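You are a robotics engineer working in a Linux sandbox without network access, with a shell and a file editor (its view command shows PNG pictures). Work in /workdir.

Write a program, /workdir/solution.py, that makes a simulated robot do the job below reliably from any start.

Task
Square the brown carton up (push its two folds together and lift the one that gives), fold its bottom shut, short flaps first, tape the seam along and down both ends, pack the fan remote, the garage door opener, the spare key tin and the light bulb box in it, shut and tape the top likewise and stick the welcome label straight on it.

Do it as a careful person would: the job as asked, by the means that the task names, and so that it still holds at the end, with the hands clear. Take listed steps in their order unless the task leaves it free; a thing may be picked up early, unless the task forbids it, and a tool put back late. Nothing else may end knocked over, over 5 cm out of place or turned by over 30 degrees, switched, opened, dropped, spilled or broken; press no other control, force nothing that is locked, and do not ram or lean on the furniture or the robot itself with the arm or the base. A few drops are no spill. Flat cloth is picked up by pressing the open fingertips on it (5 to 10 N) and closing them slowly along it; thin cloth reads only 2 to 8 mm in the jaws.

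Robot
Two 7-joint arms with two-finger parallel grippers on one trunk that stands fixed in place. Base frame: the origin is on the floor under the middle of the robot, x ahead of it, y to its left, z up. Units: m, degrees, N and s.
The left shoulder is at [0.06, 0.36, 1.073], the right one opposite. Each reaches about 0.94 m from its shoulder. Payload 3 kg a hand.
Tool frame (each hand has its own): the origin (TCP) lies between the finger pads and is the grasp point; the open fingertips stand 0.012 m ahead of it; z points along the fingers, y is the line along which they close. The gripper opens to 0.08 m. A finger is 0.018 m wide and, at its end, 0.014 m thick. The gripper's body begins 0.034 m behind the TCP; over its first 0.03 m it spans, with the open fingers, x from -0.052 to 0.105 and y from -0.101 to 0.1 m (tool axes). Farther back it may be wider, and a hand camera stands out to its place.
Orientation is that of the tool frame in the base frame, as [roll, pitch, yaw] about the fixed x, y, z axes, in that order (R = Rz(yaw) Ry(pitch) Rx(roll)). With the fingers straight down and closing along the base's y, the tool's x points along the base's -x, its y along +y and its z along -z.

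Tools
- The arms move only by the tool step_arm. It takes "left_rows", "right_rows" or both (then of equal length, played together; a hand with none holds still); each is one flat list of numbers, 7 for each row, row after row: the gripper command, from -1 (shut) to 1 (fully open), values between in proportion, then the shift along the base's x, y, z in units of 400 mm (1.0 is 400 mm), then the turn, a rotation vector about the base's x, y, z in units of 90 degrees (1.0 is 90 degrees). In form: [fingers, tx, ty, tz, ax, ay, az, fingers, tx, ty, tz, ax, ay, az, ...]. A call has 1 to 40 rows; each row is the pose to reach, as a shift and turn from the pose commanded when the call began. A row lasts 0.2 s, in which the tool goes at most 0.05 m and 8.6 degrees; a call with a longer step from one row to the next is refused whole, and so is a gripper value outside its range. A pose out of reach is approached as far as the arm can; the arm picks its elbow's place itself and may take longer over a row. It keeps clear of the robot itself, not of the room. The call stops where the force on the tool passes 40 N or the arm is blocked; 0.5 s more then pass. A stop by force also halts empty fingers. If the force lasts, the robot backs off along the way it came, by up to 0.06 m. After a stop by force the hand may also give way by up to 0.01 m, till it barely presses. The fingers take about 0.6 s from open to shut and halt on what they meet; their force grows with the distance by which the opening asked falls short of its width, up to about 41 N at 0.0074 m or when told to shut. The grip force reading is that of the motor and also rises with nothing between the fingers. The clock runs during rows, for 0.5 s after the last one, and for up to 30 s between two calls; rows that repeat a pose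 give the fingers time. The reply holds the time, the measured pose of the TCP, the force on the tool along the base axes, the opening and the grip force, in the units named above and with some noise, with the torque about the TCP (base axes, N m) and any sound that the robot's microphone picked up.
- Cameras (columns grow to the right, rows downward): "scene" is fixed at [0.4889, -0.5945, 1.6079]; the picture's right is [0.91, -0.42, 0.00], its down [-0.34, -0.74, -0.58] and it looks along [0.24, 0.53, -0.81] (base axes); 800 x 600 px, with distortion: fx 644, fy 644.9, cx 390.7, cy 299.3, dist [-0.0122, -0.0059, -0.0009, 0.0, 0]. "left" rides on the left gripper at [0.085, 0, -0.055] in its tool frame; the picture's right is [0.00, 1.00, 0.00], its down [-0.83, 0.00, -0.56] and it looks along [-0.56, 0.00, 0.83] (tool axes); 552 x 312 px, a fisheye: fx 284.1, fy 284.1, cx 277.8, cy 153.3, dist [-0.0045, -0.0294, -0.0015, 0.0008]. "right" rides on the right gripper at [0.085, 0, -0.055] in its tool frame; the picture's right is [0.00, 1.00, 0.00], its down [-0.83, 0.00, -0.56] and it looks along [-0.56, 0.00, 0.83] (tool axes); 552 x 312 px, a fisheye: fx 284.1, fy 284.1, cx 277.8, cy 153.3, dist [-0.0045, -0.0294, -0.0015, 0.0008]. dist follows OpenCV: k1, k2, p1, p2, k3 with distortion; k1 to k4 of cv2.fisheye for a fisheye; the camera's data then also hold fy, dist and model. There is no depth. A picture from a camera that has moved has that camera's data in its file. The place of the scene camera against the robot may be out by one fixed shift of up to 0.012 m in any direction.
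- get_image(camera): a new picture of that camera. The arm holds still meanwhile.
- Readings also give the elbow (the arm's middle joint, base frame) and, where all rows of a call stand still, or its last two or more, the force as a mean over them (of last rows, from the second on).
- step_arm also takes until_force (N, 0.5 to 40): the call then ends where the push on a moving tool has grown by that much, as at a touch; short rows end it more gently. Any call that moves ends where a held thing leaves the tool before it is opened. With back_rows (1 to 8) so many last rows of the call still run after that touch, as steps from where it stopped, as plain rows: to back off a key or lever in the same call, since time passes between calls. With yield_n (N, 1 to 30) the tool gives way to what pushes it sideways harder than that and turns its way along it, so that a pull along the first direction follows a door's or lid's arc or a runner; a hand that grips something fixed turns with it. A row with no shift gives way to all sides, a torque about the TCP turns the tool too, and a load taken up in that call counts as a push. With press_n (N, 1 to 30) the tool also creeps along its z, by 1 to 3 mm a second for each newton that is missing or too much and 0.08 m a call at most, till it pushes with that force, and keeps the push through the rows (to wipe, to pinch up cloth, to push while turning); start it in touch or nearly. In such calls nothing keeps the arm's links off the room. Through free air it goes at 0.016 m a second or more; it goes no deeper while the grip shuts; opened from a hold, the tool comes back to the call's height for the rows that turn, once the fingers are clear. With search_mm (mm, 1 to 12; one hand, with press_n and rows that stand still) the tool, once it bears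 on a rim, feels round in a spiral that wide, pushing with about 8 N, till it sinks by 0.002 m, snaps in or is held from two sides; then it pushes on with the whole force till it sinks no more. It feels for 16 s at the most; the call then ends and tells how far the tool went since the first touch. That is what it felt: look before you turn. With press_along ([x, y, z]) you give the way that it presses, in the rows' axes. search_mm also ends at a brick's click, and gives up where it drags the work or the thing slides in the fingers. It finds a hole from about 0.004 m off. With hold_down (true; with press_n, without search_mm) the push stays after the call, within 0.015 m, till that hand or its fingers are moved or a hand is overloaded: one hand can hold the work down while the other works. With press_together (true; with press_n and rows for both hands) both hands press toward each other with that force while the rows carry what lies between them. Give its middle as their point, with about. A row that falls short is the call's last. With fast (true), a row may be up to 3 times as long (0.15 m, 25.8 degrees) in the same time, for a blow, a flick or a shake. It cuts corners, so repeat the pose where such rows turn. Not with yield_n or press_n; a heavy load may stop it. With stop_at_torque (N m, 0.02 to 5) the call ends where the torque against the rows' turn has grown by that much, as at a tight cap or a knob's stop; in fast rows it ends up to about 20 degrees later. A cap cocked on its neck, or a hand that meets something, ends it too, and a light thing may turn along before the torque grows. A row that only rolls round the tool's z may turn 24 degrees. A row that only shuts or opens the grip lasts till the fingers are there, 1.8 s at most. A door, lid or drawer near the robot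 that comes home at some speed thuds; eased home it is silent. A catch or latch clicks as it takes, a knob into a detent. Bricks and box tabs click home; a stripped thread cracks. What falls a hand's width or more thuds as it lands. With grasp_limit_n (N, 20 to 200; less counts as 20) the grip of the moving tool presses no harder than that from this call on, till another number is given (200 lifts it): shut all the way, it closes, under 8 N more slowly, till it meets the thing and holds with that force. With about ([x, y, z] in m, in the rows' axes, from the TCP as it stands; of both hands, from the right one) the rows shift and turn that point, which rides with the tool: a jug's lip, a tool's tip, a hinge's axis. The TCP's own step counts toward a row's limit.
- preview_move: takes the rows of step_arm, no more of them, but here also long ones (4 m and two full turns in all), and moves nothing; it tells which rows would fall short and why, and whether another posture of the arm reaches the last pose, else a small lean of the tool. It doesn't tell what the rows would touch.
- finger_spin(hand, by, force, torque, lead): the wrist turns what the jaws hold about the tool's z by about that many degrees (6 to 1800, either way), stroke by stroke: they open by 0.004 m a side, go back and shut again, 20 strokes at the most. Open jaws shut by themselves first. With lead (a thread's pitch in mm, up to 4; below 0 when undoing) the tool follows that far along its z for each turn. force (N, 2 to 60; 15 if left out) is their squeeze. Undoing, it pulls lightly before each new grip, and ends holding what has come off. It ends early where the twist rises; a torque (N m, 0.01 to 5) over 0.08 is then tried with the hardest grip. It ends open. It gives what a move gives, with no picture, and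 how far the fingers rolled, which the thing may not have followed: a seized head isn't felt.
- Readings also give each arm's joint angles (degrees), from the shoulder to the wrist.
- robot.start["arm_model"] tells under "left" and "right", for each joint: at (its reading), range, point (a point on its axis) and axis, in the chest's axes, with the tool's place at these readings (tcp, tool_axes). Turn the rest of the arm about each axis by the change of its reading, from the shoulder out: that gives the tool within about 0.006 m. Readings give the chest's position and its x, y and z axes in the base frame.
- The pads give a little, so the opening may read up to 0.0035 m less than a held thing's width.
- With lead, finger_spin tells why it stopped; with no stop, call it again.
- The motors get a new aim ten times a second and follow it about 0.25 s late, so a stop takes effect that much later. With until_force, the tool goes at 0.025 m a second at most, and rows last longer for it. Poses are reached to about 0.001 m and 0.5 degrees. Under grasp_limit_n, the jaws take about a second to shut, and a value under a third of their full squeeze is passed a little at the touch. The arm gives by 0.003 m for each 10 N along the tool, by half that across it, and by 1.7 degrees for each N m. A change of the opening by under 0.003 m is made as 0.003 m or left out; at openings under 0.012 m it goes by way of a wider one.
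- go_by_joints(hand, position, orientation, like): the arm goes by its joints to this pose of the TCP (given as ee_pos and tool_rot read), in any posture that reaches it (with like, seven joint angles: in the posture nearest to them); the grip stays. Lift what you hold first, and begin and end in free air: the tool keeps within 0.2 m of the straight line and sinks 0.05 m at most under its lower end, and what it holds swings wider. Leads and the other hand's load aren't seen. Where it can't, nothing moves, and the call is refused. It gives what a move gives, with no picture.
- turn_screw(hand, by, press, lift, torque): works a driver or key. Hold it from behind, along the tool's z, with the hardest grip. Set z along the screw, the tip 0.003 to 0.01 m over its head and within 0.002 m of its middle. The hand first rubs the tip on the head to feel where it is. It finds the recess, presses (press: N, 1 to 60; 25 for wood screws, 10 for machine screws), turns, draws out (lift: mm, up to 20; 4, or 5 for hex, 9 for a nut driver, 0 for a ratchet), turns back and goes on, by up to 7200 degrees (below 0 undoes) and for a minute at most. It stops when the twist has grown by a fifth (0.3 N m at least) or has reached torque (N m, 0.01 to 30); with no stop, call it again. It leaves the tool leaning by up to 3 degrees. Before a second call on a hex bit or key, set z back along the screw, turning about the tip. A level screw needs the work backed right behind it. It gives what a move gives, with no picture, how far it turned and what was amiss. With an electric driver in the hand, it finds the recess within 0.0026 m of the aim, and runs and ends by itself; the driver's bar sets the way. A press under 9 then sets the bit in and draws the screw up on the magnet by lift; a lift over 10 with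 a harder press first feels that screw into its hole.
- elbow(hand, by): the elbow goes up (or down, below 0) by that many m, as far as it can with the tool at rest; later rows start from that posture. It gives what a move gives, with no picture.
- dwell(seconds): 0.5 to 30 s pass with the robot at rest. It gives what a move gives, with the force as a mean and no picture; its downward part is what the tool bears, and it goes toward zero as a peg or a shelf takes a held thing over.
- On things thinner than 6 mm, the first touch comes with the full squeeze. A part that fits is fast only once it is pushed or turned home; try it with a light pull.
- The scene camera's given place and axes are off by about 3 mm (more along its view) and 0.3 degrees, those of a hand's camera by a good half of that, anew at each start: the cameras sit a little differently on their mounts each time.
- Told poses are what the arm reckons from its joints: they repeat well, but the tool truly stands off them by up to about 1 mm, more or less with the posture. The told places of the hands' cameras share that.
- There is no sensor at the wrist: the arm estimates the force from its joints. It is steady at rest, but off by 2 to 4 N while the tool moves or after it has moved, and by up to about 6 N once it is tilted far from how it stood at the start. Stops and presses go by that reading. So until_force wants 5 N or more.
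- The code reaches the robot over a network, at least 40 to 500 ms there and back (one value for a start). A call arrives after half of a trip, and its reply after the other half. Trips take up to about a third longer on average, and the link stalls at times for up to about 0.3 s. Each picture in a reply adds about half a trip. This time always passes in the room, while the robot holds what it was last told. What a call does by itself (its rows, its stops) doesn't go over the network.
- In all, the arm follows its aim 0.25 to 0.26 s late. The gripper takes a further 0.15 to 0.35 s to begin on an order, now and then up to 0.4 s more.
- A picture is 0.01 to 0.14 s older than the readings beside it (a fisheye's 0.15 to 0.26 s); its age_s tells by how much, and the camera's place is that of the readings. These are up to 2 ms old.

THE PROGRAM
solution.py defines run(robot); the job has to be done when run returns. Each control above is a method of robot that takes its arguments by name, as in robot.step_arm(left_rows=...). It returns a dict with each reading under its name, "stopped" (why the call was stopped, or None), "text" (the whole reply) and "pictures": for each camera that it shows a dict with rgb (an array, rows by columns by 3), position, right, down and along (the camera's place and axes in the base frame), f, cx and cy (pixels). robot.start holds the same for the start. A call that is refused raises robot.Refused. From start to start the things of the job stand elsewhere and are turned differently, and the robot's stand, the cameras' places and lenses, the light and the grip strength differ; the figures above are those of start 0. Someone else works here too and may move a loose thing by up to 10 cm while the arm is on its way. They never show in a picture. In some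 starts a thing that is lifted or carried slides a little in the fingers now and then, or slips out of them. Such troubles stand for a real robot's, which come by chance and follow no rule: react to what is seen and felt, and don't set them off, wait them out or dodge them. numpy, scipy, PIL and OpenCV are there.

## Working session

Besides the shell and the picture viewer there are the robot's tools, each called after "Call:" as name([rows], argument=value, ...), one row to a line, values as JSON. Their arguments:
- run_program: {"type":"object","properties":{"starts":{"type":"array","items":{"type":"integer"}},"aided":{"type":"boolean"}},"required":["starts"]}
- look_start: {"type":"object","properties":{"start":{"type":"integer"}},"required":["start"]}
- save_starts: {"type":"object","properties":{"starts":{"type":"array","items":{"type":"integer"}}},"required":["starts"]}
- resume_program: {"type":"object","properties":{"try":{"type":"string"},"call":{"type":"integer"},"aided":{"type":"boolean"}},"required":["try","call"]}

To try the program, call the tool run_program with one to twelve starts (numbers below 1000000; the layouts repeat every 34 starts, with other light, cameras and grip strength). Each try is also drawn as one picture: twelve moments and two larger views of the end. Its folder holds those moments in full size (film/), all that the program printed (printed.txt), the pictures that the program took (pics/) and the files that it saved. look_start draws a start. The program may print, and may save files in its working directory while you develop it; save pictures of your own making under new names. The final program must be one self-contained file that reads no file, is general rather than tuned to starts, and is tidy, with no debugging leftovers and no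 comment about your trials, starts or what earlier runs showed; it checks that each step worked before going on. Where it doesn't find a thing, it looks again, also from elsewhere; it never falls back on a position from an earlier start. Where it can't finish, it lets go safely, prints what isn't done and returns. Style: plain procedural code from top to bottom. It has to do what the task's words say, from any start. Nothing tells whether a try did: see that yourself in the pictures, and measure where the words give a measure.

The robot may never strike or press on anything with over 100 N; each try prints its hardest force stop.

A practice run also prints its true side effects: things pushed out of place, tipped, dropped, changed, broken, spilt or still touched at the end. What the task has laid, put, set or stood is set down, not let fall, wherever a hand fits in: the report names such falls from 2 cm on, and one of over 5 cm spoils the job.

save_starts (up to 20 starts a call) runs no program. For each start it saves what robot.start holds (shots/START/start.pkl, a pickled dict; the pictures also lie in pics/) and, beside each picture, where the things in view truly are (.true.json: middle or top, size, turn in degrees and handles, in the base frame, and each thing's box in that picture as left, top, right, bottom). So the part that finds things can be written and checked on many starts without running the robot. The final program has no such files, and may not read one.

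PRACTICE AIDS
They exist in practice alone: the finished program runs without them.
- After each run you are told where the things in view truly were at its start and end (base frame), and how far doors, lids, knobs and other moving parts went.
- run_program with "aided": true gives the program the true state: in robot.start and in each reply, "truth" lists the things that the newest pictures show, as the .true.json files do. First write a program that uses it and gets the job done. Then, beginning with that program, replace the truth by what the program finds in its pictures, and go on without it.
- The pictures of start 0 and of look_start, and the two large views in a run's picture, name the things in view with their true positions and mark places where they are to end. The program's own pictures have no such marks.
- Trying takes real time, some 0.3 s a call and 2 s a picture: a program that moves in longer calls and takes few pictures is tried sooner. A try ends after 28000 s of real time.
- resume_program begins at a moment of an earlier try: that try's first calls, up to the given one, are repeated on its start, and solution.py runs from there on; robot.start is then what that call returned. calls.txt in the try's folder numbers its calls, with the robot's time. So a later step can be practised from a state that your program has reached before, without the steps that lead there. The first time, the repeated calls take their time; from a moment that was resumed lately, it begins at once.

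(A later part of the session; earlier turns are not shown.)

```bash
cd /workdir/w; cat p1_base.py
```

```text
"""Square, tape, pack, shut and label a carton with two arms."""
import itertools
import math
from collections import namedtuple
from types import SimpleNamespace

import cv2
import numpy as np
from scipy.linalg import block_diag
from scipy.optimize import least_squares
from scipy.spatial.transform import Rotation

# ---------------------------------------------------------------- geometry

X, Y, UP = np.eye(3)
HANDS = ("left", "right")
TABLE = 0.74
TIP = 0.012                     # fingertips ahead of the TCP

S = SimpleNamespace()           # the robot, its last reading and what is known of the scene


class Failed(Exception):
    """A step could not be done."""


def need(condition, trouble):
    if not condition:
        raise Failed(trouble)


def vec(*v):
    return np.array(v, float)


def unit(v):
    return np.asarray(v, float) / np.linalg.norm(v)


def sin(degrees):
    return np.sin(np.radians(degrees))


def cos(degrees):
    return np.cos(np.radians(degrees))


def wrap(degrees, period=360):
    return (degrees + period / 2) % period - period / 2


def rot(axis, degrees):
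    return Rotation.from_rotvec(unit(axis) * math.radians(degrees)).as_matrix()


def angle_between(R1, R2):
    return math.degrees(Rotation.from_matrix(R1 @ R2.T).magnitude())


def heading(yaw):
    return vec(cos(yaw), sin(yaw), 0)


def yaw_of(v):
    return math.degrees(math.atan2(v[1], v[0]))


def left_of(v):
    return np.cross(UP, v)


def at_height(p, z):
    return vec(p[0], p[1], z)


def frame(z, x):
    """Tool orientation with the fingers along z and the camera toward x."""
    z = unit(z)
    x = unit(x - z * (x @ z))
    return np.column_stack([x, np.cross(z, x), z])


def lean(toward, degrees):
    """Straight down, swung by so many degrees toward a level direction."""
    return -UP * cos(degrees) + toward * sin(degrees)


DOWN = frame(-UP, -X)


# ---------------------------------------------------------------- motion

def pose(hand):
    R = Rotation.from_euler("xyz", S.reading[hand + "_tool_rot"], degrees=True).as_matrix()
    return vec(*S.reading[hand + "_ee_pos"]), R


def force(hand):
    return vec(*S.reading[hand + "_force"])


def width(hand):
    return S.reading[hand + "_grip_width"]


def note(reading):
    S.reading = reading
    S.heard += " ".join(line for line in reading["text"].splitlines() if line.startswith("heard"))


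def rows_through(ways, step, turn):
    """Cut the hands' waypoints (place, orientation, opening; None keeps it) into rows played together."""
    rows = {hand: [] for hand in ways}
    last = {hand: (*S.aim[hand], S.opening[hand]) for hand in ways}
    for i in range(max(len(way) for way in ways.values())):
        legs, count = {}, 1
        for hand, way in ways.items():
            given = (*way[min(i, len(way) - 1)], None, None)
            p, R, opening = (old if new is None else new for old, new in zip(last[hand], given))
            shift, swing = p - last[hand][0], Rotation.from_matrix(R @ last[hand][1].T).as_rotvec()
            legs[hand] = shift, swing, opening
            count = max(count, np.linalg.norm(shift) / step, math.degrees(np.linalg.norm(swing)) / turn)
        count = math.ceil(count - 1e-6)
        for hand, (shift, swing, opening) in legs.items():
            p, R, _ = last[hand]
            rows[hand] += [(p + shift * k / count, Rotation.from_rotvec(swing * k / count).as_matrix() @ R, opening)
                           for k in range(1, count + 1)]
            last[hand] = rows[hand][-1]
    return rows


def move(left=None, right=None, step=0.04, turn=8.0, hold=0, touch=(), may_stop=False, **options):
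    """Take the hands through their waypoints. A stop or falling short fails, or with may_stop gives False.

    The hands named in touch end pressing on something, so their aim stays beyond where they stand.
    """
    ways = {hand: way for hand, way in zip(HANDS, (left, right)) if way}
    rows = {hand: r + r[-1:] * hold for hand, r in rows_through(ways, step, turn).items()}
    first, total = 0, len(next(iter(rows.values())))
    while first < total:
        end = min(total, first + 40)
        for hand in ways:
            end = next((k for k in range(first, end) if angle_between(rows[hand][k][1], S.aim[hand][1]) > 165), end)
        for hand in ways:
            p0, R0 = S.aim[hand]
            options[hand + "_rows"] = [
                float(v) for p, R, opening in rows[hand][first:end]
                for v in (min(1, opening / 0.04 - 1), *(p - p0) / 0.4,
                          *Rotation.from_matrix(R @ R0.T).as_rotvec() / (math.pi / 2))]
        note(S.robot.step_arm(**options))
        arrived = not S.reading["stopped"]
        for hand in ways:
            p, R, S.opening[hand] = rows[hand][end - 1]
            here = pose(hand)
            if "press_n" in options:
                p = here[0]
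            if np.linalg.norm(here[0] - p) > 0.025 or angle_between(here[1], R) > 7:
                arrived = False
            S.aim[hand] = (p, R) if arrived and hand in touch else here
        for hand in [hand for hand in S.taken if width(hand) < 0.012 or "left the tool" in (S.reading["stopped"] or "")]:
            name = S.taken.pop(hand)[0]
            S.places[name] = at_height(pose(hand)[0], 0), X
            raise Failed(f"the {name} has slipped out of the fingers")
        if not arrived:
            need(may_stop, f"a move of the {' and the '.join(ways)} hand ended early ({S.reading['stopped'] or 'out of reach'})")
            return False
        first = end
    return True


def go(hand, *waypoints, touch=False, **options):
    return move(**{hand: waypoints}, touch=(hand,) if touch else (), **options)


def shift(hand, by, **options):
    return go(hand, (S.aim[hand][0] + by,), **options)


def jaws(hand, opening, **options):
    return go(hand, (None, None, opening), **options)


def swing(hand, p, R, like):
    """Go by the joints into the posture nearest to like, or else straight."""
    yaw = yaw_of(R[:, 0])
    M = rot(UP, -yaw) @ R
    angles = [yaw_of((M[1, 1], -M[1, 2])), yaw_of((M[0, 0], -M[2, 0])), yaw]
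    try:
        note(S.robot.go_by_joints(hand=hand, position=p.tolist(), orientation=angles, like=[float(q) for q in like]))
        S.aim[hand] = pose(hand)
    except S.robot.Refused:
        go(hand, (p, R), may_stop=True)


def wait(seconds):
    note(S.robot.dwell(seconds=seconds))


def begin(robot):
    S.robot, S.heard, S.taken = robot, "", {}
    note(robot.start)
    S.aim = {hand: pose(hand) for hand in HANDS}
    S.opening = {hand: width(hand) for hand in HANDS}


# ---------------------------------------------------------------- cameras

CAMERA_PLACE = vec(0.085, 0, -0.055)
CAMERA_AXES = np.column_stack([Y, unit([-0.827, 0, -0.562]), unit([-0.562, 0, 0.827])])


def viewpoint(eye, target, up):
    """Tool pose that puts the hand's camera at eye, looking at target, the picture's top toward up."""
    along = unit(target - eye)
    down = unit(along * (up @ along) - up)
    R = np.column_stack([np.cross(down, along), down, along]) @ CAMERA_AXES.T
    return eye - R @ CAMERA_PLACE, R


def picture(camera):
    return S.robot.get_image(camera=camera)["pictures"][camera]


def remounted(view, offset):
    """A view with its camera shifted (mm) and turned (degrees) along and about its own axes."""
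    axes = np.column_stack([view["right"], view["down"], view["along"]])
    right, down, along = (axes @ Rotation.from_rotvec(offset[3:], degrees=True).as_matrix()).T
    return {**view, "position": view["position"] + axes @ offset[:3] / 1000, "right": right, "down": down, "along": along}


def project(view, points):
    """Pixels of points in the base frame; far outside the picture where the camera can't see them."""
    d = np.asarray(points, float) - view["position"]
    x, y, z = d @ view["right"], d @ view["down"], d @ view["along"]
    k = view["dist"]
    if view["model"] == "fisheye":
        r = np.maximum(np.hypot(x, y), 1e-9)
        t = np.arctan2(r, z)
        scale = t * np.polyval([*k[::-1], 1], t * t) / r
        u, v, unseen = x * scale, y * scale, t > 1.15
    else:
        a, b = x / np.maximum(z, 1e-6), y / np.maximum(z, 1e-6)
        r2 = np.minimum(a * a + b * b, 1.2)
        scale = np.polyval([k[4], k[1], k[0], 1], r2)
        u = a * scale + 2 * k[2] * a * b + k[3] * (r2 + 2 * a * a)
        v = b * scale + 2 * k[3] * a * b + k[2] * (r2 + 2 * b * b)
        unseen = r2 >= 1.2
    pixels = np.stack([view["cx"] + view["f"] * u, view["cy"] + view["fy"] * v], -1) - 0.5
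    return np.where(np.asarray(unseen)[..., None], -1000.0, pixels)
```

```bash
cd /workdir/w; sed -n 1,420p p3_carton.py
```

```text
# ---------------------------------------------------------------- hands

SHOULDER = {"left": vec(0.06, 0.36, 1.073), "right": vec(0.06, -0.36, 1.073)}
SIDE = {"left": 1, "right": -1}
UPRIGHT_POSTURE = (25, 5, 5, 120, 0, 60)
POINTING_POSTURE = (60, 35, 10, 110, -112, 85, -45)
TAPING_POSTURE = (-41, 43, 20, 73, 48, 107, 57)      # keeps the right elbow off the left wrist
GENTLE_GRIP, FULL_GRIP = 20, 200


def wrist_for(hand, p, camera):
    """The last joint's angle with the fingers down at p and the camera toward the given direction."""
    return wrap(SIDE[hand] * (yaw_of(camera) - 180 - yaw_of(p - SHOULDER[hand])) + 45) - 45


def upright(hand, p, R):
    """The usual posture for a roughly downward hand."""
    return *UPRIGHT_POSTURE, wrist_for(hand, p, R[:, 0])


def stretch(hand, p, R):
    """How far a pose takes the wrist from the shoulder."""
    return np.linalg.norm(p - R[:, 2] * 0.23 - SHOULDER[hand])


def can_reach(hand, p, R):
    return -190 < wrist_for(hand, p, R[:, 0]) < 100 and 0.36 < stretch(hand, p, R) < 0.775


def way_to(hand, p, R, height):
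    """Waypoints for a roughly downward hand to a pose, over the given height, the wrist turning its free way."""
    p0, R0 = S.aim[hand]
    high = max(height, min(p0[2], p[2]))
    a, b = at_height(p0, max(high, p0[2])), at_height(p, max(high, p[2]))
    twist = SIDE[hand] * (wrist_for(hand, b, R[:, 0]) - wrist_for(hand, a, R0[:, 0]))
    twist += yaw_of(b - SHOULDER[hand]) - yaw_of(a - SHOULDER[hand])
    middle = [((a + b) / 2, rot(UP, twist / 2) @ R0)] if abs(twist) > 120 and R0[2, 2] < -0.7 else []
    return [(a, R0), *middle, (b, R), (p, R)]


def reach(hand, p, R, height=1.05, opening=None):
    """Bring a roughly downward hand to a pose through free air."""
    way = way_to(hand, p, R, height)
    way[1] += (opening,)
    if not go(hand, *way, may_stop=True):
        shift(hand, UP * max(0.0, height - pose(hand)[0][2]))
        swing(hand, at_height(p, max(height, p[2])), R, upright(hand, p, R))
        go(hand, (p, R, opening))


def ease(hand, *waypoints):
    """Go where nothing should be in the way, slowly enough to stop if something is."""
    go(hand, *waypoints, until_force=14)


def grip(hand, name, breadth, newtons=FULL_GRIP):
    """Shut the fingers on a thing of this breadth and lift it a little."""
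    jaws(hand, 0, grasp_limit_n=newtons, hold=5); rb('grip', hand)
    need(abs(width(hand) - breadth) < 0.005, f"the {name} isn't in the fingers")
    S.taken[hand] = name, *S.aim[hand]
    shift(hand, UP * 0.025, step=0.01)


def set_down(hand, p, opening):
    """Lower what the hand holds to where the hand has the place p, or till it stands, and let go of it."""
    for newtons in (9, 14, 20):
        go(hand, (p,), until_force=newtons, may_stop=True)
        if pose(hand)[0][2] < p[2] + 0.015:
            break
    need(pose(hand)[0][2] < p[2] + 0.015, f"the {S.taken[hand][0]} can't be set down")
    del S.taken[hand]
    jaws(hand, opening); rb('set', hand)


def press(hand, newtons, along, *waypoints, hold=8, **options):
    return go(hand, *(waypoints or [(None,)]), press_n=newtons, press_along=along.tolist(), hold=hold, **options)


def watch_pose(hand, centre):
    """Where a hand waits, with its camera on the carton."""
    eye = at_height(centre, 1.22) + vec(-0.19, 0.31 * SIDE[hand], 0)
    return viewpoint(eye, at_height(centre, 0.93), -UP)


def stand_back(centre, hands=HANDS):
    """Raise the hands to where they watch the carton, each in its upright posture."""
    ways = {}
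    for hand in hands:
        p, R = watch_pose(hand, centre)
        ways[hand] = [*way_to(hand, p, R, 1.08)[:-1], (p, R, 0.08)]
    move(**ways, may_stop=True)
    for hand in hands:
        p, R = watch_pose(hand, centre)
        like = upright(hand, p, R)
        drift = np.abs(vec(*S.reading[hand + "_joint angles"]) - like)
        if drift.max() > 75 or drift[2] > 25 or np.linalg.norm(pose(hand)[0] - p) > 0.02:
            swing(hand, p, R, like)


def make_way_for(hand):
    """Draw the other hand back."""
    other = HANDS[hand == "left"]
    p = vec(0.42, 0.3 if other == "left" else -0.56, 1.12)
    if SIDE[other] * (p - S.aim[other][0])[1] > 0.1:
        reach(other, p, DOWN, opening=0.08)


def let_go():
    """Raise the hands, and put what one of them still holds back where it was taken."""
    held, S.taken = S.taken, {}
    for hand in reversed(HANDS):
        if hand not in held:
            jaws(hand, min(0.08, width(hand) + 0.02), may_stop=True)
        go(hand, (at_height(S.aim[hand][0], max(1.14, S.aim[hand][0][2])),), step=0.02, may_stop=True)
    for hand, (_, p, R) in held.items():
        swing(hand, at_height(p, 1.05), R, upright(hand, p, R))
        go(hand, (p + UP * 0.06, R), may_stop=True)
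        go(hand, (p, R), until_force=9, may_stop=True)
        jaws(hand, min(0.08, width(hand) + 0.02), may_stop=True)
        shift(hand, UP * 0.2, may_stop=True)


def tried(step, *arguments):
    """Do a step and tell whether it went through; if it didn't, let go."""
    try:
        step(*arguments)
        return True
    except Failed as trouble:
        print(f"Letting go, as {trouble}."); where(trouble)
        let_go()
        return False


def attempt(step, *arguments):
    """Do a step, and begin it afresh once or twice if it fails."""
    if not (tried(step, *arguments) or tried(step, *arguments)):
        step(*arguments)


# ---------------------------------------------------------------- looking

LOOKOUTS = [("left", vec(0.65, 0.08, TABLE)), ("right", vec(0.66, -0.42, TABLE)), ("left", vec(0.76, 0.17, TABLE)),
            ("left", vec(0.72, -0.12, TABLE)), ("right", vec(0.6, -0.2, TABLE)), ("right", vec(0.66, -0.72, TABLE))]
# The hand, and its camera's height over the things, bearing from them and level distance.
CALIBRATION_VIEWS = [("left", 0.42, 160, 0.17), ("left", 0.28, 90, 0.17), ("left", 0.36, 270, 0.22),
                     ("right", 0.28, 270, 0.17), ("right", 0.42, 200, 0.26), ("right", 0.32, 190, 0.1)]


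def look(hand):
    return develop(remounted(picture(hand), S.mounts[hand]))


def look_from(hand, eye, target, up, height=1.0):
    """A picture of a place from eye, or from as near to there as the hand reaches."""
    while stretch(hand, *viewpoint(eye, target, up)) > 0.77:
        eye = eye + unit(SHOULDER[hand] - eye) * 0.02
    reach(hand, *viewpoint(eye, target, up), height=height, opening=0.08)
    return look(hand)


def look_down(hand, target, height, aside=0):
    """A picture of a place from that high above it, from the side of the hand's shoulder or so many degrees aside."""
    back = at_height(SHOULDER[hand] - target, 0)
    distance = max((0.7 if aside else 0.4) * height, np.linalg.norm(back) - 0.58)
    back = rot(UP, aside) @ unit(back)
    make_way_for(hand)
    view = look_from(hand, target + back * distance + UP * height, target, back)
    if np.abs(vec(*S.reading[hand + "_joint angles"][:6]) - UPRIGHT_POSTURE).max() > 75:
        p = at_height(S.aim[hand][0], 1.15)
        go(hand, (p,), may_stop=True)
        swing(hand, p, DOWN, upright(hand, p, DOWN))
    return view


def search(*names):
    """Look over the table from one place after another till the things are found."""
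    missing = set(names)
    for (aside, height), (hand, target) in itertools.product(((0, 0.44), (45, 0.36), (-45, 0.36)), LOOKOUTS):
        view = look_down(hand, target, height, aside)
        for name in sorted(missing):
            place = locate(view, name, target, 0.26)
            if place:
                S.places[name] = place
                missing.remove(name)
        if not missing:
            return
    raise Failed(f"the {' and the '.join(sorted(missing))} can't be found")


def calibrate():
    """Find how each hand's camera really sits, from how the small things appear from several sides."""
    names = [LABEL, *SIZES]
    marks = np.array([at_height(S.places[name][0], LOOKS[name].height) for name in names])
    target, sightings = vec(min(marks[:, 0].mean(), 0.68), marks[:, 1].mean(), 0.76), []
    for hand, height, yaw, back in CALIBRATION_VIEWS:
        make_way_for(hand)
        view = look_from(hand, target + heading(yaw) * back + UP * height, target, heading(yaw))
        for k, name in enumerate(names):
            place = locate(view, name, marks[k], 0.02)
            if place:
                sightings.append((HANDS.index(hand), view, k, project(view, at_height(place[0], marks[k, 2]))))

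    def misses(unknowns):
        mounts, points = unknowns[:12].reshape(2, 6), marks + unknowns[12:].reshape(-1, 2) @ (X, Y) / 1000
        pixels = [project(remounted(view, mounts[h]), points[k]) - seen for h, view, k, seen in sightings]
        return np.concatenate([*pixels, *mounts / np.repeat((5, 0.45), 3), unknowns[12:] / 50])

    unknowns = least_squares(misses, np.zeros(12 + 2 * len(names)), loss="soft_l1", f_scale=0.7).x
    unknowns = least_squares(misses, unknowns, loss="cauchy").x
    S.mounts = dict(zip(HANDS, unknowns[:12].reshape(2, 6)))
    dbg('MOUNTS', *unknowns[:12].reshape(2, 6).round(2), len(sightings), np.percentile(abs(misses(unknowns)[:2 * len(sightings)]), [50, 90, 100]).round(2))
    for name, by in zip(names, unknowns[12:].reshape(-1, 2)):
        S.places[name] = S.places[name][0] + vec(*by, 0) / 1000, S.places[name][1]; dbg('    ', name, err(name, *S.places[name]))


def see(name, height=0.27):
    """Look at a thing from close by, following it if it isn't where it was, and give its middle and direction."""
    asides = itertools.cycle((0, 45, -45))
    aside = next(asides)
    for _ in range(7):
        last = S.places[name][0]
        hand = "right" if name in (FLAT, GUN) or last[1] < -0.17 else "left"
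        place = locate(look_down(hand, at_height(last, LOOKS[name].height), height, aside), name, last, 0.14)
        if place:
            S.places[name] = place
            if np.linalg.norm(place[0] - last) < 0.05:
                return place
        else:
            aside = next(asides)
            if aside == 0:
                search(name)
                if np.linalg.norm(S.places[name][0] - last) < 0.02:
                    return S.places[name]
    raise Failed(f"the {name} can't be made out")


def see_carton(*shapes):
    """Find the opened carton with both hands' cameras, and tell which of the shapes it has."""
    for aside in (0 * X, X * 0.05, Y * 0.08, -Y * 0.08):
        stand_back(S.box[0] + aside)
        S.views = [look(hand) for hand in HANDS]
        found = locate_carton(S.views, shapes, *S.box)
        if found:
            number, *S.box, S.skew = found; boxerr()
            return number
    raise Failed("the carton isn't to be seen as it should be")


def see_face(rim):
    """Find the standing carton, and tell at which stage of being shut its upper face is."""
    S.rim = rim
    return list(STAGES)[see_carton(*(box_shape(rim, stage) for stage in STAGES))]


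def box_is_at(spot, yaw):
    return np.linalg.norm(S.box[0] - spot) < 0.015 and abs(wrap(yaw - yaw_of(S.box[1]))) < 5


# ---------------------------------------------------------------- room to move

def hand_points(opening):
    """Points on the fingers, the gripper's body and its camera, in the tool frame."""
    finger = np.vstack([block((-0.009, 0, -0.008), (0.009, 0.014, TIP)), block((-0.01, 0, -0.034), (0.01, 0.027, -0.012))])
    finger += Y * opening / 2
    return np.vstack([finger, finger * (1, -1, 1), block((-0.032, -0.101, -0.09), (0.032, 0.101, -0.034), 0.014),
                      block((-0.052, -0.045, -0.09), (0.11, 0.045, -0.034), 0.014)])


def obstacles(besides, give=0.0):
    """What stands on the table, each as its middle, direction and size: feeder, label, carton, leaning leaflet, items.

    give is how far a dragged thing may nudge the carton or brush past the leaflet's foot.
    """
    label, away = S.places[LABEL]
    foot = max(S.far_side + 0.1, S.places[besides][0][0] + 0.06)
    things = [(label + away * 0.025, away, vec(0.118, 0.12, 0.075)), (label, away, vec(0.114, 0.076, 0.076)),
              (*S.box, vec(0.235 - 2 * give, 0.175 - 2 * give, (S.rim or TABLE) + FLAP - TABLE)),
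              *((vec(foot + back + 0.1, -0.3, 0), X, vec(0.2, 0.7, height)) for back, height in ((give, 0.06), (0.035, 0.4)))]
    return things + [(*S.places[name], S.sizes[name]) for name in SIZES if name in S.places and name != besides]


def clearance(points, things):
    least = 1.0
    for centre, along, size in things:
        d = points - at_height(centre, TABLE)
        outside = np.column_stack([abs(d @ along) - size[0] / 2, abs(d @ left_of(along)) - size[1] / 2, d[:, 2] - size[2]])
        least = min(least, (np.linalg.norm(np.maximum(outside, 0), axis=1) + np.minimum(outside.max(1), 0)).min())
    return least


def arm_room(p, R):
    """The room between the carton and the right wrist and forearm, with the hand at a pose."""
    back = unit(at_height(SHOULDER["right"] - p, 0))
    wrist = p - R[:, 2] * 0.21 + frame(R[:, 2], back)[:, 0] * 0.088
    return clearance(wrist + np.outer((-0.08, 0, 0.08, 0.16, 0.24), back + UP * 0.2), obstacles(GUN)[2:3]) - 0.08


def slide(p, R, centre, spot, turn, opening=0.08):
    """Press the right fingertips on a thing from a pose just above it, slide its centre to a spot and turn it."""
    make_way_for("right")
    reach("right", p + UP * 0.06, R, height=1.07, opening=opening)
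    go("right", (p,), until_force=12, may_stop=True)
    press("right", 10, -UP, hold=22); rb('on', 'right'); dbg(p)
    need(S.aim["right"][0][2] > p[2] - 0.06, "nothing is under the fingers")
    offset = S.aim["right"][0] - centre
    press("right", 10, -UP, *((spot + rot(UP, t) @ offset, rot(UP, 1.25 * t) @ R) for t in np.linspace(0, turn, 4)),
          hold=1, step=0.01, turn=4)
    shift("right", UP * 0.08, step=0.015)


# ---------------------------------------------------------------- tape gun

GUN_HEIGHT = 0.769
GUN_GRIPS = {RIGHT_WAY_UP: (-0.04, -0.0175), ON_ITS_BACK: (-0.051, 0.0175)}     # along and across it from its middle
ROLLER = vec(-0.1825, -0.0335, 0)   # in the tool frame
ROLLER_RADIUS = 0.012
GUN_SPOTS = [vec(x, y, 0) for y in (-0.8, -0.77) for x in (0.66, 0.7, 0.63)]
ASIDE_SPOTS = vec(0.6, -0.14, 0), vec(0.6, -0.51, 0)     # for the carton, while a gun behind it is fetched
TURNING_PLACE = vec(0.66, -0.64, 0), heading(60)
GRIP_LEAN = rot(Y, -16)         # lets the handle's end bear on the hand, so that the heavy nose can't sag


def gun_grip(centre, nose):
    along, across = GUN_GRIPS[S.gun_rest]
    return at_height(centre, GUN_HEIGHT) + nose * along + left_of(nose) * across, frame(-UP, -nose) @ GRIP_LEAN


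def gun_room(centre, nose):
    """The room around the hand that grips the gun where it lies; less than none if it can't get there."""
    p, R = gun_grip(centre, nose)
    if can_reach("right", p, R):
        return min(clearance(p + hand_points(0.06) @ R.T, obstacles(GUN)), arm_room(p, R))
    return -0.05 - 0.1 * np.linalg.norm(centre - TURNING_PLACE[0]) + 0.01 * nose[0]


def take_gun():
    """Grip the tape gun by its handle from above and lift it."""
    p, R = gun_grip(*S.places[GUN])
    reach("right", p + UP * 0.06, R, height=1.07, opening=0.06)
    ease("right", (p,))
    grip("right", GUN, 0.022); gg('taken', ('right',))
    S.gun_home = S.gun_home or S.places[GUN]


def put_gun(centre, nose):
    p, R = gun_grip(centre, nose)
    height = 0.86 if S.aim["right"][0][1] < S.box[0][1] - (0.18 if S.aim["right"][1][0, 0] < -0.8 else 0.32) else 1.08
    go("right", *way_to("right", p + UP * 0.04, R, height), step=0.03); gg('put', ('right',))
    S.places[GUN] = centre, nose
    set_down("right", p, 0.06)
    shift("right", UP * 0.1)


def plan_drag():
    """How to slide the gun by its roll toward where it can be gripped, or to pull it over if it stands on edge; or None."""
    (centre, nose), flat, shares = S.places[GUN], S.gun_rest in GUN_GRIPS, (0.25, 0.5, 0.75, 1)
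    body = centre + gun_model(S.gun_rest)[0][::61] @ rot(UP, yaw_of(nose)).T
    top, opening = at_height(centre + nose * 0.038, 0.797 if flat else 0.852), 0.05 * flat
    hand, presses = hand_points(opening), []
    for tilt, yaw in itertools.product((0, 25, -15, 50), sorted(range(0, 360, 20), key=lambda yaw: heading(yaw) @ nose)):
        R = frame(lean(heading(yaw), tilt), heading(yaw))
        p = top - R[:, 2] * TIP
        if can_reach("right", p, R) and min(clearance(p + hand @ R.T, obstacles(GUN)), arm_room(p, R)) > 0.005:
            presses.append((p, R))

    def gain(by, turn):
        return min(0.03, gun_room(centre + by, rot(UP, turn) @ nose)) - 0.03 * np.linalg.norm(by) - 1e-4 * abs(turn)

    def room_on_the_way(points, by, turn, give):
        return clearance(np.vstack([centre + by * k + (points - centre) @ rot(UP, turn * k).T for k in shares]), obstacles(GUN, give))

    if flat:
        drags = [(heading(yaw) * distance, turn) for distance in (0.04, 0.08, 0.14) for yaw in range(0, 360, 30) for turn in (0, -50, 50)]
        drags = sorted((drag for drag in drags if gain(*drag) > gain(0 * X, 0)), key=lambda drag: -gain(*drag))
    else:
        drags = [(rot(UP, yaw) @ left_of(nose) * np.sign(S.gun_rest[0]) * 0.1, 0) for yaw in (0, 180, 30, -30, 150, -150)]
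    tight = min(0.008, clearance(body, obstacles(GUN)) - 0.002)
    for give, (by, turn) in itertools.product((0, 0.025, 0.05), drags):
        x, y, _ = centre + by
        if x > min(centre[0], 0.6) and y > min(centre[1], -0.84) and room_on_the_way(body, by, turn, give) > tight - give / 5:
            for p, R in presses:
                way = [(p + by * k, rot(UP, 1.25 * turn * k) @ R) for k in shares]
                if (all(can_reach("right", *at) and arm_room(*at) > 0 for at in way)
                        and room_on_the_way(p + hand @ R.T, by, turn, give) > 0.005):
                    lead = 0 if flat else by * 0.16         # pressed at its leading rim, the roll tips instead of sliding
                    dbg('DRAG', by, turn, give, R[:, 2]); return p + lead + UP * 0.015, R, centre, centre + by, turn, opening


def turn_gun_over():
    """Lift the gun by the end of its handle, spin it half round and draw it down on the table, pivoting in the fingers."""
    centre, nose = S.places[GUN]
    end = at_height(centre - nose * 0.132 + left_of(nose) * 0.0175, 0.763)

    def at(ahead, up, tilt, spin):
        return end + nose * ahead + UP * up, frame(lean(nose, tilt), nose) @ rot(UP, -spin)

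    reach("right", *at(0, 0.06, 20, 0), height=0.9, opening=0.06)
    ease("right", at(0, 0, 20, 0))
    grip("right", GUN, 0.022, GENTLE_GRIP); qq('right')
    go("right", at(0.08, 0.19, 20, 0), *(at(0.24, 0.32, 20, spin) for spin in (0, 90, 180)), at(0.24, 0.28, 50, 180), step=0.015); qq('right'); gg('spun', ('scene',))
    go("right", at(0.22, 0.262, 55, 180), at(0.14, 0.25, 55, 180), at(0.07, 0.22, 55, 180), at(0.02, 0.15, 40, 180),
       at(0, 0.02, 0, 180), step=0.008, turn=3); rb('down', 'right'); gg('down', ('scene',))
    set_down("right", end + UP * 0.006, 0.06)
    shift("right", UP * 0.1)


def bring_gun(*place):
    """See to it that the tape gun lies right way up at a place, given as its middle and direction.

    If it has fallen behind the carton, that is slid aside till the gun is out.
    """
    for _ in range(24):
        here, along = see(GUN, 0.3)
        if S.rim and np.linalg.norm(here - S.box[0]) < 0.35 and np.linalg.norm(here - place[0]) > 0.02:
            tried(see_face, S.rim)
            make_way_for("right")
        crowded = S.box[0][1] < PACK_SPOT[1]
        centre, nose = S.parking if crowded else TURNING_PLACE if S.gun_rest == ON_ITS_BACK else place
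        there = S.gun_rest in GUN_GRIPS and np.linalg.norm(here - centre) < 0.02 and along @ nose > cos(10)
        if there and crowded:
```

```bash
cd /workdir/w; sed -n 421,840p p3_carton.py
```

```text
            tried(see_face, S.rim) and tried(slide_box, S.rim, TAPE_SPOT)
        elif there and S.gun_rest == RIGHT_WAY_UP:
            return
        elif there:
            tried(turn_gun_over)
        elif S.gun_rest in GUN_GRIPS and gun_room(here, along) > 0.005:
            tried(take_gun) and tried(put_gun, centre, nose)
        elif drag := plan_drag():
            tried(slide, *drag)
        elif S.rim:
            spots = [spot for spot in ASIDE_SPOTS if np.linalg.norm(spot - S.box[0]) > 0.04]
            tried(slide_box, S.rim, max(spots, key=lambda spot: np.linalg.norm(spot - here)))
    raise Failed("the tape gun won't lie where it is put")


def parking_place():
    """A free place for the tape gun, out of the way to the right."""
    view = look_down("right", at_height(GUN_SPOTS[0], TABLE), 0.4)
    footprint = grid(np.arange(-0.17, 0.17, 0.005), np.arange(-0.08, 0.08, 0.005), [TABLE + 0.01])
    return max(GUN_SPOTS, key=lambda spot: min(0.96, share([view], "grey red tape card", spot + footprint))), X


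# ---------------------------------------------------------------- squaring

FLAT_SPOT = vec(0.60, -0.38, 0)
FOLD_SPOT = vec(0.60, -0.32, 0)
TAPE_SPOT = vec(0.612, -0.24, 0)
PACK_SPOT = vec(0.60, -0.40, 0)
SEAM_YAW = 9                    # for taping and packing: keeps the right arm within its reach at both ends


def fetch_flat():
    """See to it that the flat carton lies at its spot, its folds to the left and right."""
    for _ in range(9):
        centre, along = see(FLAT, 0.42)
        turn = wrap(-90 - yaw_of(along))
        if np.linalg.norm(centre - FLAT_SPOT) < 0.02 and abs(turn) < 5:
            return
        if tried(slide, at_height(centre + along * 0.03, 0.775), frame(-UP, -left_of(along)), centre, FLAT_SPOT, turn):
            S.places[FLAT] = FLAT_SPOT, -Y
    raise Failed("the flat carton won't slide into place")


def square_up(start, level):
    """Push the folds together, lift the right one and take the walls well past square, as they spring back.

    The walls begin at the angle start. Lying flat, the fold gives most easily when it is pushed at the height
    of its crease; level is the offset from there.
    """
    centre, along = S.box
    fold, hinge = centre - along * 0.11, centre + along * 0.11

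    def corner(angle):
        return at_height(hinge, 0.7435) + 0.16 * (along * cos(angle) + UP * sin(angle))

    def finger_at(tip, side, tilt):
        """The right hand, wide open, with its outer (1) or inner (-1) fingertip at a point."""
        R = frame(lean(-along, tilt), -left_of(along))
        return tip - side * 0.039 * (along * cos(tilt) - UP * sin(tilt)) - R[:, 2] * TIP, R, 0.078

    def lifter(angle, gap=-0.01, up=0.0):
        return finger_at(corner(angle) + along * gap + UP * (up + np.interp(angle, [40, 80], [level - 0.0005, -0.003])),
                         1, np.interp(angle, [40, 80], [10, 6]))

    def presser(angle, tilt=-8, clear=0.0):
        return finger_at(corner(angle) - along * np.interp(angle, [100, 135], [0.086, 0.078]) + UP * (clear + 0.001), -1, tilt)

    def backstop(angle, gap=0.0, up=0.0):
        out = 0.011 + gap + max(0.0, 0.043 - 0.055 * cos(angle) / sin(angle))
        return at_height(fold - along * out, TABLE + TIP + 0.003 + up), frame(-UP, -along), 0.04

    def fold_gives():
        gap, idle = 0.004, force("left")
        for angle, newtons in ((2, 9), (4.5, 23)):
            while (idle - force("left")) @ along < newtons and gap > -0.036:
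                gap -= 0.004
                go("right", lifter(angle, gap + 0.004), lifter(angle, gap), step=0.003, touch=True)
            rb(f'push {gap:.3f}')
        lift = (lifter(a, np.interp(a, [6, 22], [gap, -0.01])) for a in range(6, 39, 2))
        return ((idle - force("left")) @ along > 15 and go("right", *lift, step=0.008, touch=True, may_stop=True)
                and (idle - force("left")) @ along < 15)

    for hand, (p, R, opening) in zip(HANDS, (backstop(start, 0.012, 0.06), lifter(start, 0.012, 0.06))):
        reach(hand, p, R, height=0.97, opening=opening)
    move([backstop(start, 0.012, 0.004)], [lifter(start, 0.012, 0.004)], step=0.012)
    move([backstop(start)], [lifter(start, 0.004)], step=0.004, hold=1)
    if start < 10 and not fold_gives():
        go("right", lifter(2, 0.0), lifter(2, 0.02), step=0.008, may_stop=True)
        move([backstop(2, 0.012), backstop(2, 0.012, 0.1)], [(None,), lifter(2, 0.012, 0.1)], may_stop=True)
        raise Failed("the carton's fold doesn't give")
    angles = range(100, max(start, 38), -4)[::-1]
    move([backstop(a) for a in angles], [lifter(a) for a in angles], step=0.008, touch=HANDS); rb(100)
    need(any(go("right", presser(100, 6), presser(100), step=0.002, turn=2, touch=True, may_stop=True) for _ in range(3)),
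         "the hand can't get on top of the carton")
    go("left", backstop(100, 0.015, 0.01), backstop(100, 0.035, 0.12), backstop(100, 0.18, 0.29))
    go("right", *(presser(a) for a in range(103, 134, 3)), step=0.008, touch=True); rb(133)
    wait(8)
    go("right", *(presser(a, clear=0.006 + (133 - a) * 0.0007) for a in range(128, 90, -6)), step=0.012)
    shift("right", UP * 0.08)


def wall_angle():
    """Find the carton that lies on its side, and tell how far its short walls have risen."""
    slants = (0, 30, 60, 87)
    number = see_carton(*map(tube_shape, slants))
    return round(90 - slants[number] - S.skew)


def open_carton():
    angle = 0
    for level in (0, 0.001, -0.001, 0.002, 0, 0):
        if angle < 10:
            fetch_flat()
            angle, S.box = 2, (S.places[FLAT][0] - S.places[FLAT][1] * 0.08, S.places[FLAT][1])
        tried(square_up, angle, level)
        angle = wall_angle(); dbg('ANGLE', angle)
        if angle > 78:
            return
    raise Failed("the carton won't open")


# ---------------------------------------------------------------- turning the carton over

def carry(half, *stations):
    """Clamp the carton between both hands, take it through some stations and set it down at the last.

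    A station is the point between the hands, the line from the right to the left one, and their roll about it.
    """
    def at(hand, point, across, turn, out):
        R = rot(across, turn) @ frame(-SIDE[hand] * across, UP) @ rot(Y, -15)
        return point + SIDE[hand] * across * (half + out + 0.0015) - R[:, 2] * TIP, R, 0.04

    def both(*stops, **options):
        move(*([at(hand, *stop) for stop in stops] for hand in HANDS), **options)

    first, *between, last = stations
    both((first[0] + UP * 0.06, first[1], min(first[2], -35), 0.13), (*first, 0.1)); qq()
    both((*first, 0.012), step=0.02)
    both((*first, -0.005), step=0.006, hold=1, touch=HANDS)
    both(*((*station, -0.005) for station in between), (last[0] + UP * 0.008, *last[1:], -0.005), step=0.02, turn=6, touch=HANDS)
    both((*last, -0.005), step=0.004, hold=1, touch=HANDS); rb('rolled'); qq()
    both((*last, 0.012), (last[0] + UP * 0.08, last[1], min(last[2], 20), 0.05), step=0.015)


def roll(middle, half, across, angle, to):
    """Lift the carton at a middle, roll it a quarter turn away about the line across and set it down."""
    carry(half, (middle, across, angle), (at_height(middle, 0.955), across, angle),
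          (at_height(to, 0.955), across, angle + 90), (to, across, angle + 90))


def stand_tube_up():
    need(abs(wall_angle() - 90) < 20, "the carton's walls have sprung back")
    centre, along = S.box
    away = left_of(along)
    roll(at_height(centre - away * 0.015, 0.864), HALF_LENGTH, -along, -35, at_height(FOLD_SPOT + away * 0.04, 0.886))
    S.box = FOLD_SPOT, along


def tip_on_end():
    see_carton(box_shape(BOTTOM_RIM, "shut"))
    centre, along = S.box
    roll(at_height(centre - along * 0.04, 0.894), HALF_WIDTH, left_of(along), -80, at_height(PACK_SPOT + along * 0.062, 0.894))
    S.box = PACK_SPOT, along


def tip_upright():
    see_carton(upended_shape)
    centre, along = S.box
    roll(at_height(centre + along * 0.007, 0.894), HALF_WIDTH, left_of(along), -90, at_height(PACK_SPOT + along * 0.04, 0.825))
    S.box, S.rim = (PACK_SPOT, along), TOP_RIM


# ---------------------------------------------------------------- flaps

def fold_short_flaps(rim):
    """With the seam across, push both short flaps in and bend each far down, so that it springs back to level."""
    centre, along = S.box
    toward_robot = -left_of(along)

    def finger(hand, fold, up=0.0, back=0.0):
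        inward = along * SIDE[hand]
        dip = np.interp(fold, [0, 60, 115, 170], [55, 50, 45, 82])
        rise = inward * sin(dip) + UP * cos(dip)
        R = frame(inward * cos(dip) - UP * sin(dip), toward_robot * cos(27) - rise * sin(27))
        flap, outside = inward * sin(fold) + UP * cos(fold), UP * sin(fold) - inward * cos(fold)
        thickness = 0.002 + 0.009 * abs(R[:, 0] @ outside) + 0.014 * abs(R[:, 1] @ outside)
        tip = (at_height(centre - inward * (0.112 + back), rim - 0.004 + up) - toward_robot * 0.01
               + flap * np.interp(fold, [0, 90, 115], [0.06, 0.04, 0.035]) + outside * thickness)
        return tip - R[:, 2] * TIP, R, 0.0

    def both(*stations, **options):
        return move(*([finger(hand, *station) for station in stations] for hand in HANDS), **options)

    both((0, 0.06, 0.12), (0, 0, 0.1))
    both((0, 0, 0.015), step=0.02)
    both(*((fold,) for fold in range(5, 116, 10)), step=0.01, touch=HANDS)
    for hand in HANDS:
        go(hand, *(finger(hand, fold) for fold in np.linspace(115, 162, 8)), step=0.005, turn=5, touch=True)
        wait(6); rb('short', hand)
        go(hand, *(finger(hand, fold) for fold in np.linspace(162, 115, 6)), step=0.01, touch=True)
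    both((100,), (85,), (85, 0.13), step=0.02)


def pinch_card(hand):
    jaws(hand, 0, grasp_limit_n=FULL_GRIP); rb('pinch', hand)
    need(0.0008 < width(hand) < 0.008, "the flap isn't between the fingers")


def turn_box(rim, spot, yaw):
    """Pinch a standing long flap from above and slide the carton to a spot, its seam along yaw."""
    centre, along = S.box

    def pinch(share, up=0.0):
        seam = rot(UP, share * wrap(yaw - yaw_of(along))) @ along
        return at_height(centre + (spot - centre) * share - left_of(seam) * 0.0815, rim + 0.066 + up), frame(-UP, -seam)

    reach("right", *pinch(0, 0.06), height=rim + 0.16, opening=0.05)
    ease("right", pinch(0))
    pinch_card("right")
    go("right", *map(pinch, np.linspace(0, 1, 15)[1:]), turn=6)
    jaws("right", 0.04)
    shift("right", UP * 0.09)
    S.box = spot, heading(wrap(yaw + 45, 180) - 45)


def slide_box(rim, spot):
    """Slide the carton, its long flaps down, to a spot with the right fingertips."""
    centre, along = S.box
    slide(at_height(centre, rim + 0.06), frame(-UP, -along), centre, spot, 0)
    S.box = spot, along


def place_box(rim, spot, yaw):
    """Set the carton, its long flaps down, at a spot with both hands, its seam along yaw."""
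    bring_gun(*S.parking)
    see_face(rim)
    ends = S.box, (spot, heading(yaw))
    carry(HALF_WIDTH, *((at_height(centre, rim - 0.018), left_of(along), 0) for centre, along in ends))
    S.box = ends[1]


def crease_long_flaps(rim, sides):
    """With the seam ahead, pinch each long flap from its near end and bend it over until it stays half shut."""
    centre, along = S.box
    across, ahead = left_of(along), frame(along, UP)

    def pinch(side, fold, out=0.0):
        bent = rot(along, side * fold)
        return at_height(centre + side * across * 0.0815 - along * (0.097 + out), rim) + bent @ UP * 0.07, bent @ ahead

    swing("left", at_height(centre - along * 0.15 + across * 0.3, 1.12), ahead, POINTING_POSTURE)
    go("left", (at_height(centre - along * 0.15 + across * 0.22, rim + 0.08),))
    for side in sides:
        go("left", (*pinch(side, 0, 0.05), 0.04), pinch(side, 0), step=0.025)
        pinch_card("left")
        go("left", *(pinch(side, fold) for fold in np.linspace(0, 72, 11)[1:]), hold=1, touch=True)
        wait(6)
        go("left", *(pinch(side, fold) for fold in (64, 56, 48, 42)))
        jaws("left", 0.02)
        go("left", pinch(side, 42, 0.05))
    go("left", (at_height(centre - along * 0.15, rim + 0.16),), (at_height(centre - along * 0.15 + across * 0.3, 1.15), ahead))
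    swing("left", *watch_pose("left", centre), (*UPRIGHT_POSTURE, 0))


# ---------------------------------------------------------------- taping

TAPE_END = 0.047                # how far down the walls the tape goes: the two strips must not meet


def hold_flaps_shut(top):
    """Press both long flaps down with a finger each, and twist them against each other till the carton is square."""
    centre, along = S.box
    twist = np.clip(7 * S.skew, -20, 20)

    def fingers(turn, z):
        ahead = rot(UP, turn) @ along
        R = frame(lean(ahead, 35), ahead)
        return at_height(centre - along * 0.055, z) - R[:, 2] * TIP, R

    reach("left", *fingers(-twist / 2, top + 0.1), height=top + 0.15, opening=0.08)
    go("left", fingers(-twist / 2, top + 0.014), step=0.015, touch=True)
    jaws("left", 0.028, touch=True)
    go("left", fingers(-twist / 2, top + 0.002), step=0.005, touch=True)
    press("left", 20, -UP)
    z = S.aim["left"][0][2] - TIP * cos(35)
    press("left", 20, -UP, fingers(twist / 2, z), turn=2, hold_down=True); rb('shut', 'left')
    need(abs(pose("left")[0][2] - top - 0.014) < 0.006, "the long flaps don't lie shut")


def hold_box_down(hand, top, ahead):
    """Press on the shut carton beside its long edge, so that it can't slide."""
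    centre, along = S.box
    outward = SIDE[hand] * left_of(along)
    R = frame(lean(-outward, 35), outward)
    p = at_height(centre + along * ahead + outward * 0.064, top + 0.012) - R[:, 2] * TIP
    go(hand, (p + outward * 0.12 + UP * 0.1, R, 0.04), (p + outward * 0.02 + UP * 0.03,), (p,))
    press(hand, 25, -UP, hold_down=True); rb('held', hand); qq()
    need(abs(pose(hand)[0][2] - top - 0.014) < 0.008, "the carton isn't under the hand")


def tape_seam(top):
    """Roll the tape up the far end, along the seam and down the near end, and cut it."""
    centre, along = S.box
    across, roller = left_of(along), ROLLER.copy()

    def gun(place, tilt):
        R = frame(across, UP) @ rot(UP, -tilt)
        return place - R @ roller, R @ GRIP_LEAN

    def feel(face, outward):
        """Press the roller on a face and tell how far out it stands from where it was thought to be.

        A weak grip lets the gun twist meanwhile, which shows in how far it pries the jaws apart.
        """
        press("right", 8, -outward, hold=16, touch=True)
        p, R = pose("right")
        twist = max(0.0, width("right") - 0.0221) / 0.018 * (R[:, 1] @ outward)
        off = (p + R @ GRIP_LEAN.T @ (roller - Y * roller[0] * twist) - face) @ outward - ROLLER_RADIUS; rb('feel %.4f' % off)
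        need(abs(off) < 0.012, "the tape gun's roller doesn't meet the carton")
        return off

    def round_edge(edge, radius, bearings, tilts):
        return [gun(edge + radius * (UP * cos(b) + along * sin(b)), t) for b, t in zip(bearings, tilts)]

    def run_along(*waypoints, step=0.005, **options):
        go("right", *waypoints, step=step, turn=4, touch=True, **options); rb('run', 'right')

    far = at_height(centre + along * HALF_LENGTH, top)
    start = far + along * (ROLLER_RADIUS + 0.008) - UP * TAPE_END
    poised = gun(at_height(start - across * 0.24 - along * 0.13, 0.88), 0)
    go("right", (at_height(S.aim["right"][0], 0.95),), (poised[0] - across * 0.06,), poised)
    swing("right", *poised, TAPING_POSTURE); qq(); gg('poised', ('right',))
    go("right", gun(far - across * 0.16 - along * 0.08 + UP * 0.03, 0), gun(at_height(start, top + 0.025), 0)); qq()
    go("right", gun(start, 0), step=0.012); qq()
    S.heard = ""
    far = far + along * feel(far, along)
    for out in np.interp(S.reading["right_finger_force"], [20, 28], [-0.008, 0]) - vec(0, 0.005, 0.01):     # a weak grip gives more
        run_along(*(gun(far + along * out - UP * down, 0) for down in (TAPE_END, TAPE_END - 0.014)), hold=1)
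        if "rip" in S.heard:
            break
        run_along(gun(start + UP * 0.014, 0), gun(start, 0))
    need("rip" in S.heard, "the tape doesn't stick")
    run_along(gun(far + along * out - UP * 0.005, 0))
    run_along(gun(far + along * 0.005 + UP * 0.021, 0), gun(far - along * 0.02 + UP * 0.021, 0))
    roller[0] -= feel(far, UP)
    run_along(gun(far - along * 0.055 + UP * 0.0095, 0), step=0.008)
    need(width("right") < 0.0235, "the tape gun's roller is caught")
    shift("left", UP * 0.07)
    shift("left", across * 0.15)
    hold_box_down("left", top, -0.03)
    near = far - along * 2 * HALF_LENGTH
    run_along(gun(near + along * 0.008 + UP * 0.009, 20), step=0.008); qq()
    run_along(*round_edge(near - UP * 0.007, 0.017, range(-10, -91, -20), range(28, 73, 11)),
              gun(near - along * 0.017 - UP * 0.014, 72), hold=1); qq()
    S.unbroken = "snap" not in S.heard
    near = near - along * feel(near, -along)
    end = near - along * 0.0075 - UP * (TAPE_END - 0.005)
    run_along(gun(at_height(end, top - 0.014), 72), gun(end, 72), step=0.004, hold=2); qq()
    S.heard = ""
    for tilt, deeper, up in ((56, 2, 0), (48, 4, 0), (43, 5, 0), (38, 5, 0), (38, 3, 12), (38, 0, 40)):
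        if "snap" not in S.heard:
            run_along(gun(end + (along * deeper + UP * up) / 1000, tilt), hold=1)
    need("snap" in S.heard, "the tape isn't cut")
    shift("right", -along * 0.03, step=0.005)
    shift("left", UP * 0.06)
    go("right", gun(end - along * 0.035 - across * 0.15 + UP * 0.05, 30), poised, (poised[0] - across * 0.06, DOWN)); qq()


def tape(rim, gun_place):
    S.unbroken = False
    hold_flaps_shut(rim + 0.002)
    take_gun()
    tape_seam(rim + 0.002)
    put_gun(*gun_place)


def is_taped(rim):
    """Whether the tape lies along the seam and down both ends."""
    centre, along = S.box

    def covered(view, line, sides):
        """How much of a line is browner than the card further out, on all or on any of its two sides."""
        colour = read(view, view["colour"], line[:, None] + left_of(along) * vec(-0.045, -0.01, 0.01, 0.045)[:, None])
        brown = np.log(colour[..., 0] / colour[..., 2])
        return sides(brown[:, 1:3] > brown[:, ::3].mean(1, keepdims=True) + 0.1, axis=1).mean()

    seam = at_height(centre, rim) + along * np.linspace(-0.1, 0.1, 21)[:, None]
    shares = [max(covered(view, seam, np.all) for view in S.views)]
    for hand, end in zip(HANDS, (-along, along)):
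        wall = at_height(centre + end * HALF_LENGTH, rim - 0.025)
        view = look_from(hand, wall + end * 0.07 + left_of(along) * SIDE[hand] * 0.15 + UP * 0.11, wall, -UP, 1.12); qq(hand)
        shares.append(covered(view, wall + UP * np.linspace(-0.015, 0.015, 11)[:, None], np.any))
        shift(hand, UP * 0.1)
    dbg('TAPE', np.round(shares, 2))
    return min(shares) > 0.7


def shut_face(rim, gun_place):
    """Look at the face that is up and do what it calls for next, till it is shut and taped."""
    for _ in range(14):
        stage = see_face(rim); dbg('stage', stage)
        spot = (FOLD_SPOT, -90) if stage == "open" else (TAPE_SPOT, SEAM_YAW)
        if stage == "shut" and S.unbroken and is_taped(rim):
            return
        if not box_is_at(*spot):
            tried(place_box if STAGES[stage][1] else turn_box, rim, *spot)
        elif stage == "open":
            tried(fold_short_flaps, rim)
        elif stage in ("short flaps in", "half creased"):
            tried(crease_long_flaps, rim, (-1,) if stage == "half creased" else (1, -1))
        else:
            bring_gun(*S.parking)
            if not tried(tape, rim, gun_place):
                bring_gun(*(gun_place if S.unbroken else S.parking))
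    raise Failed("the carton's flaps can't be shut and taped")
```

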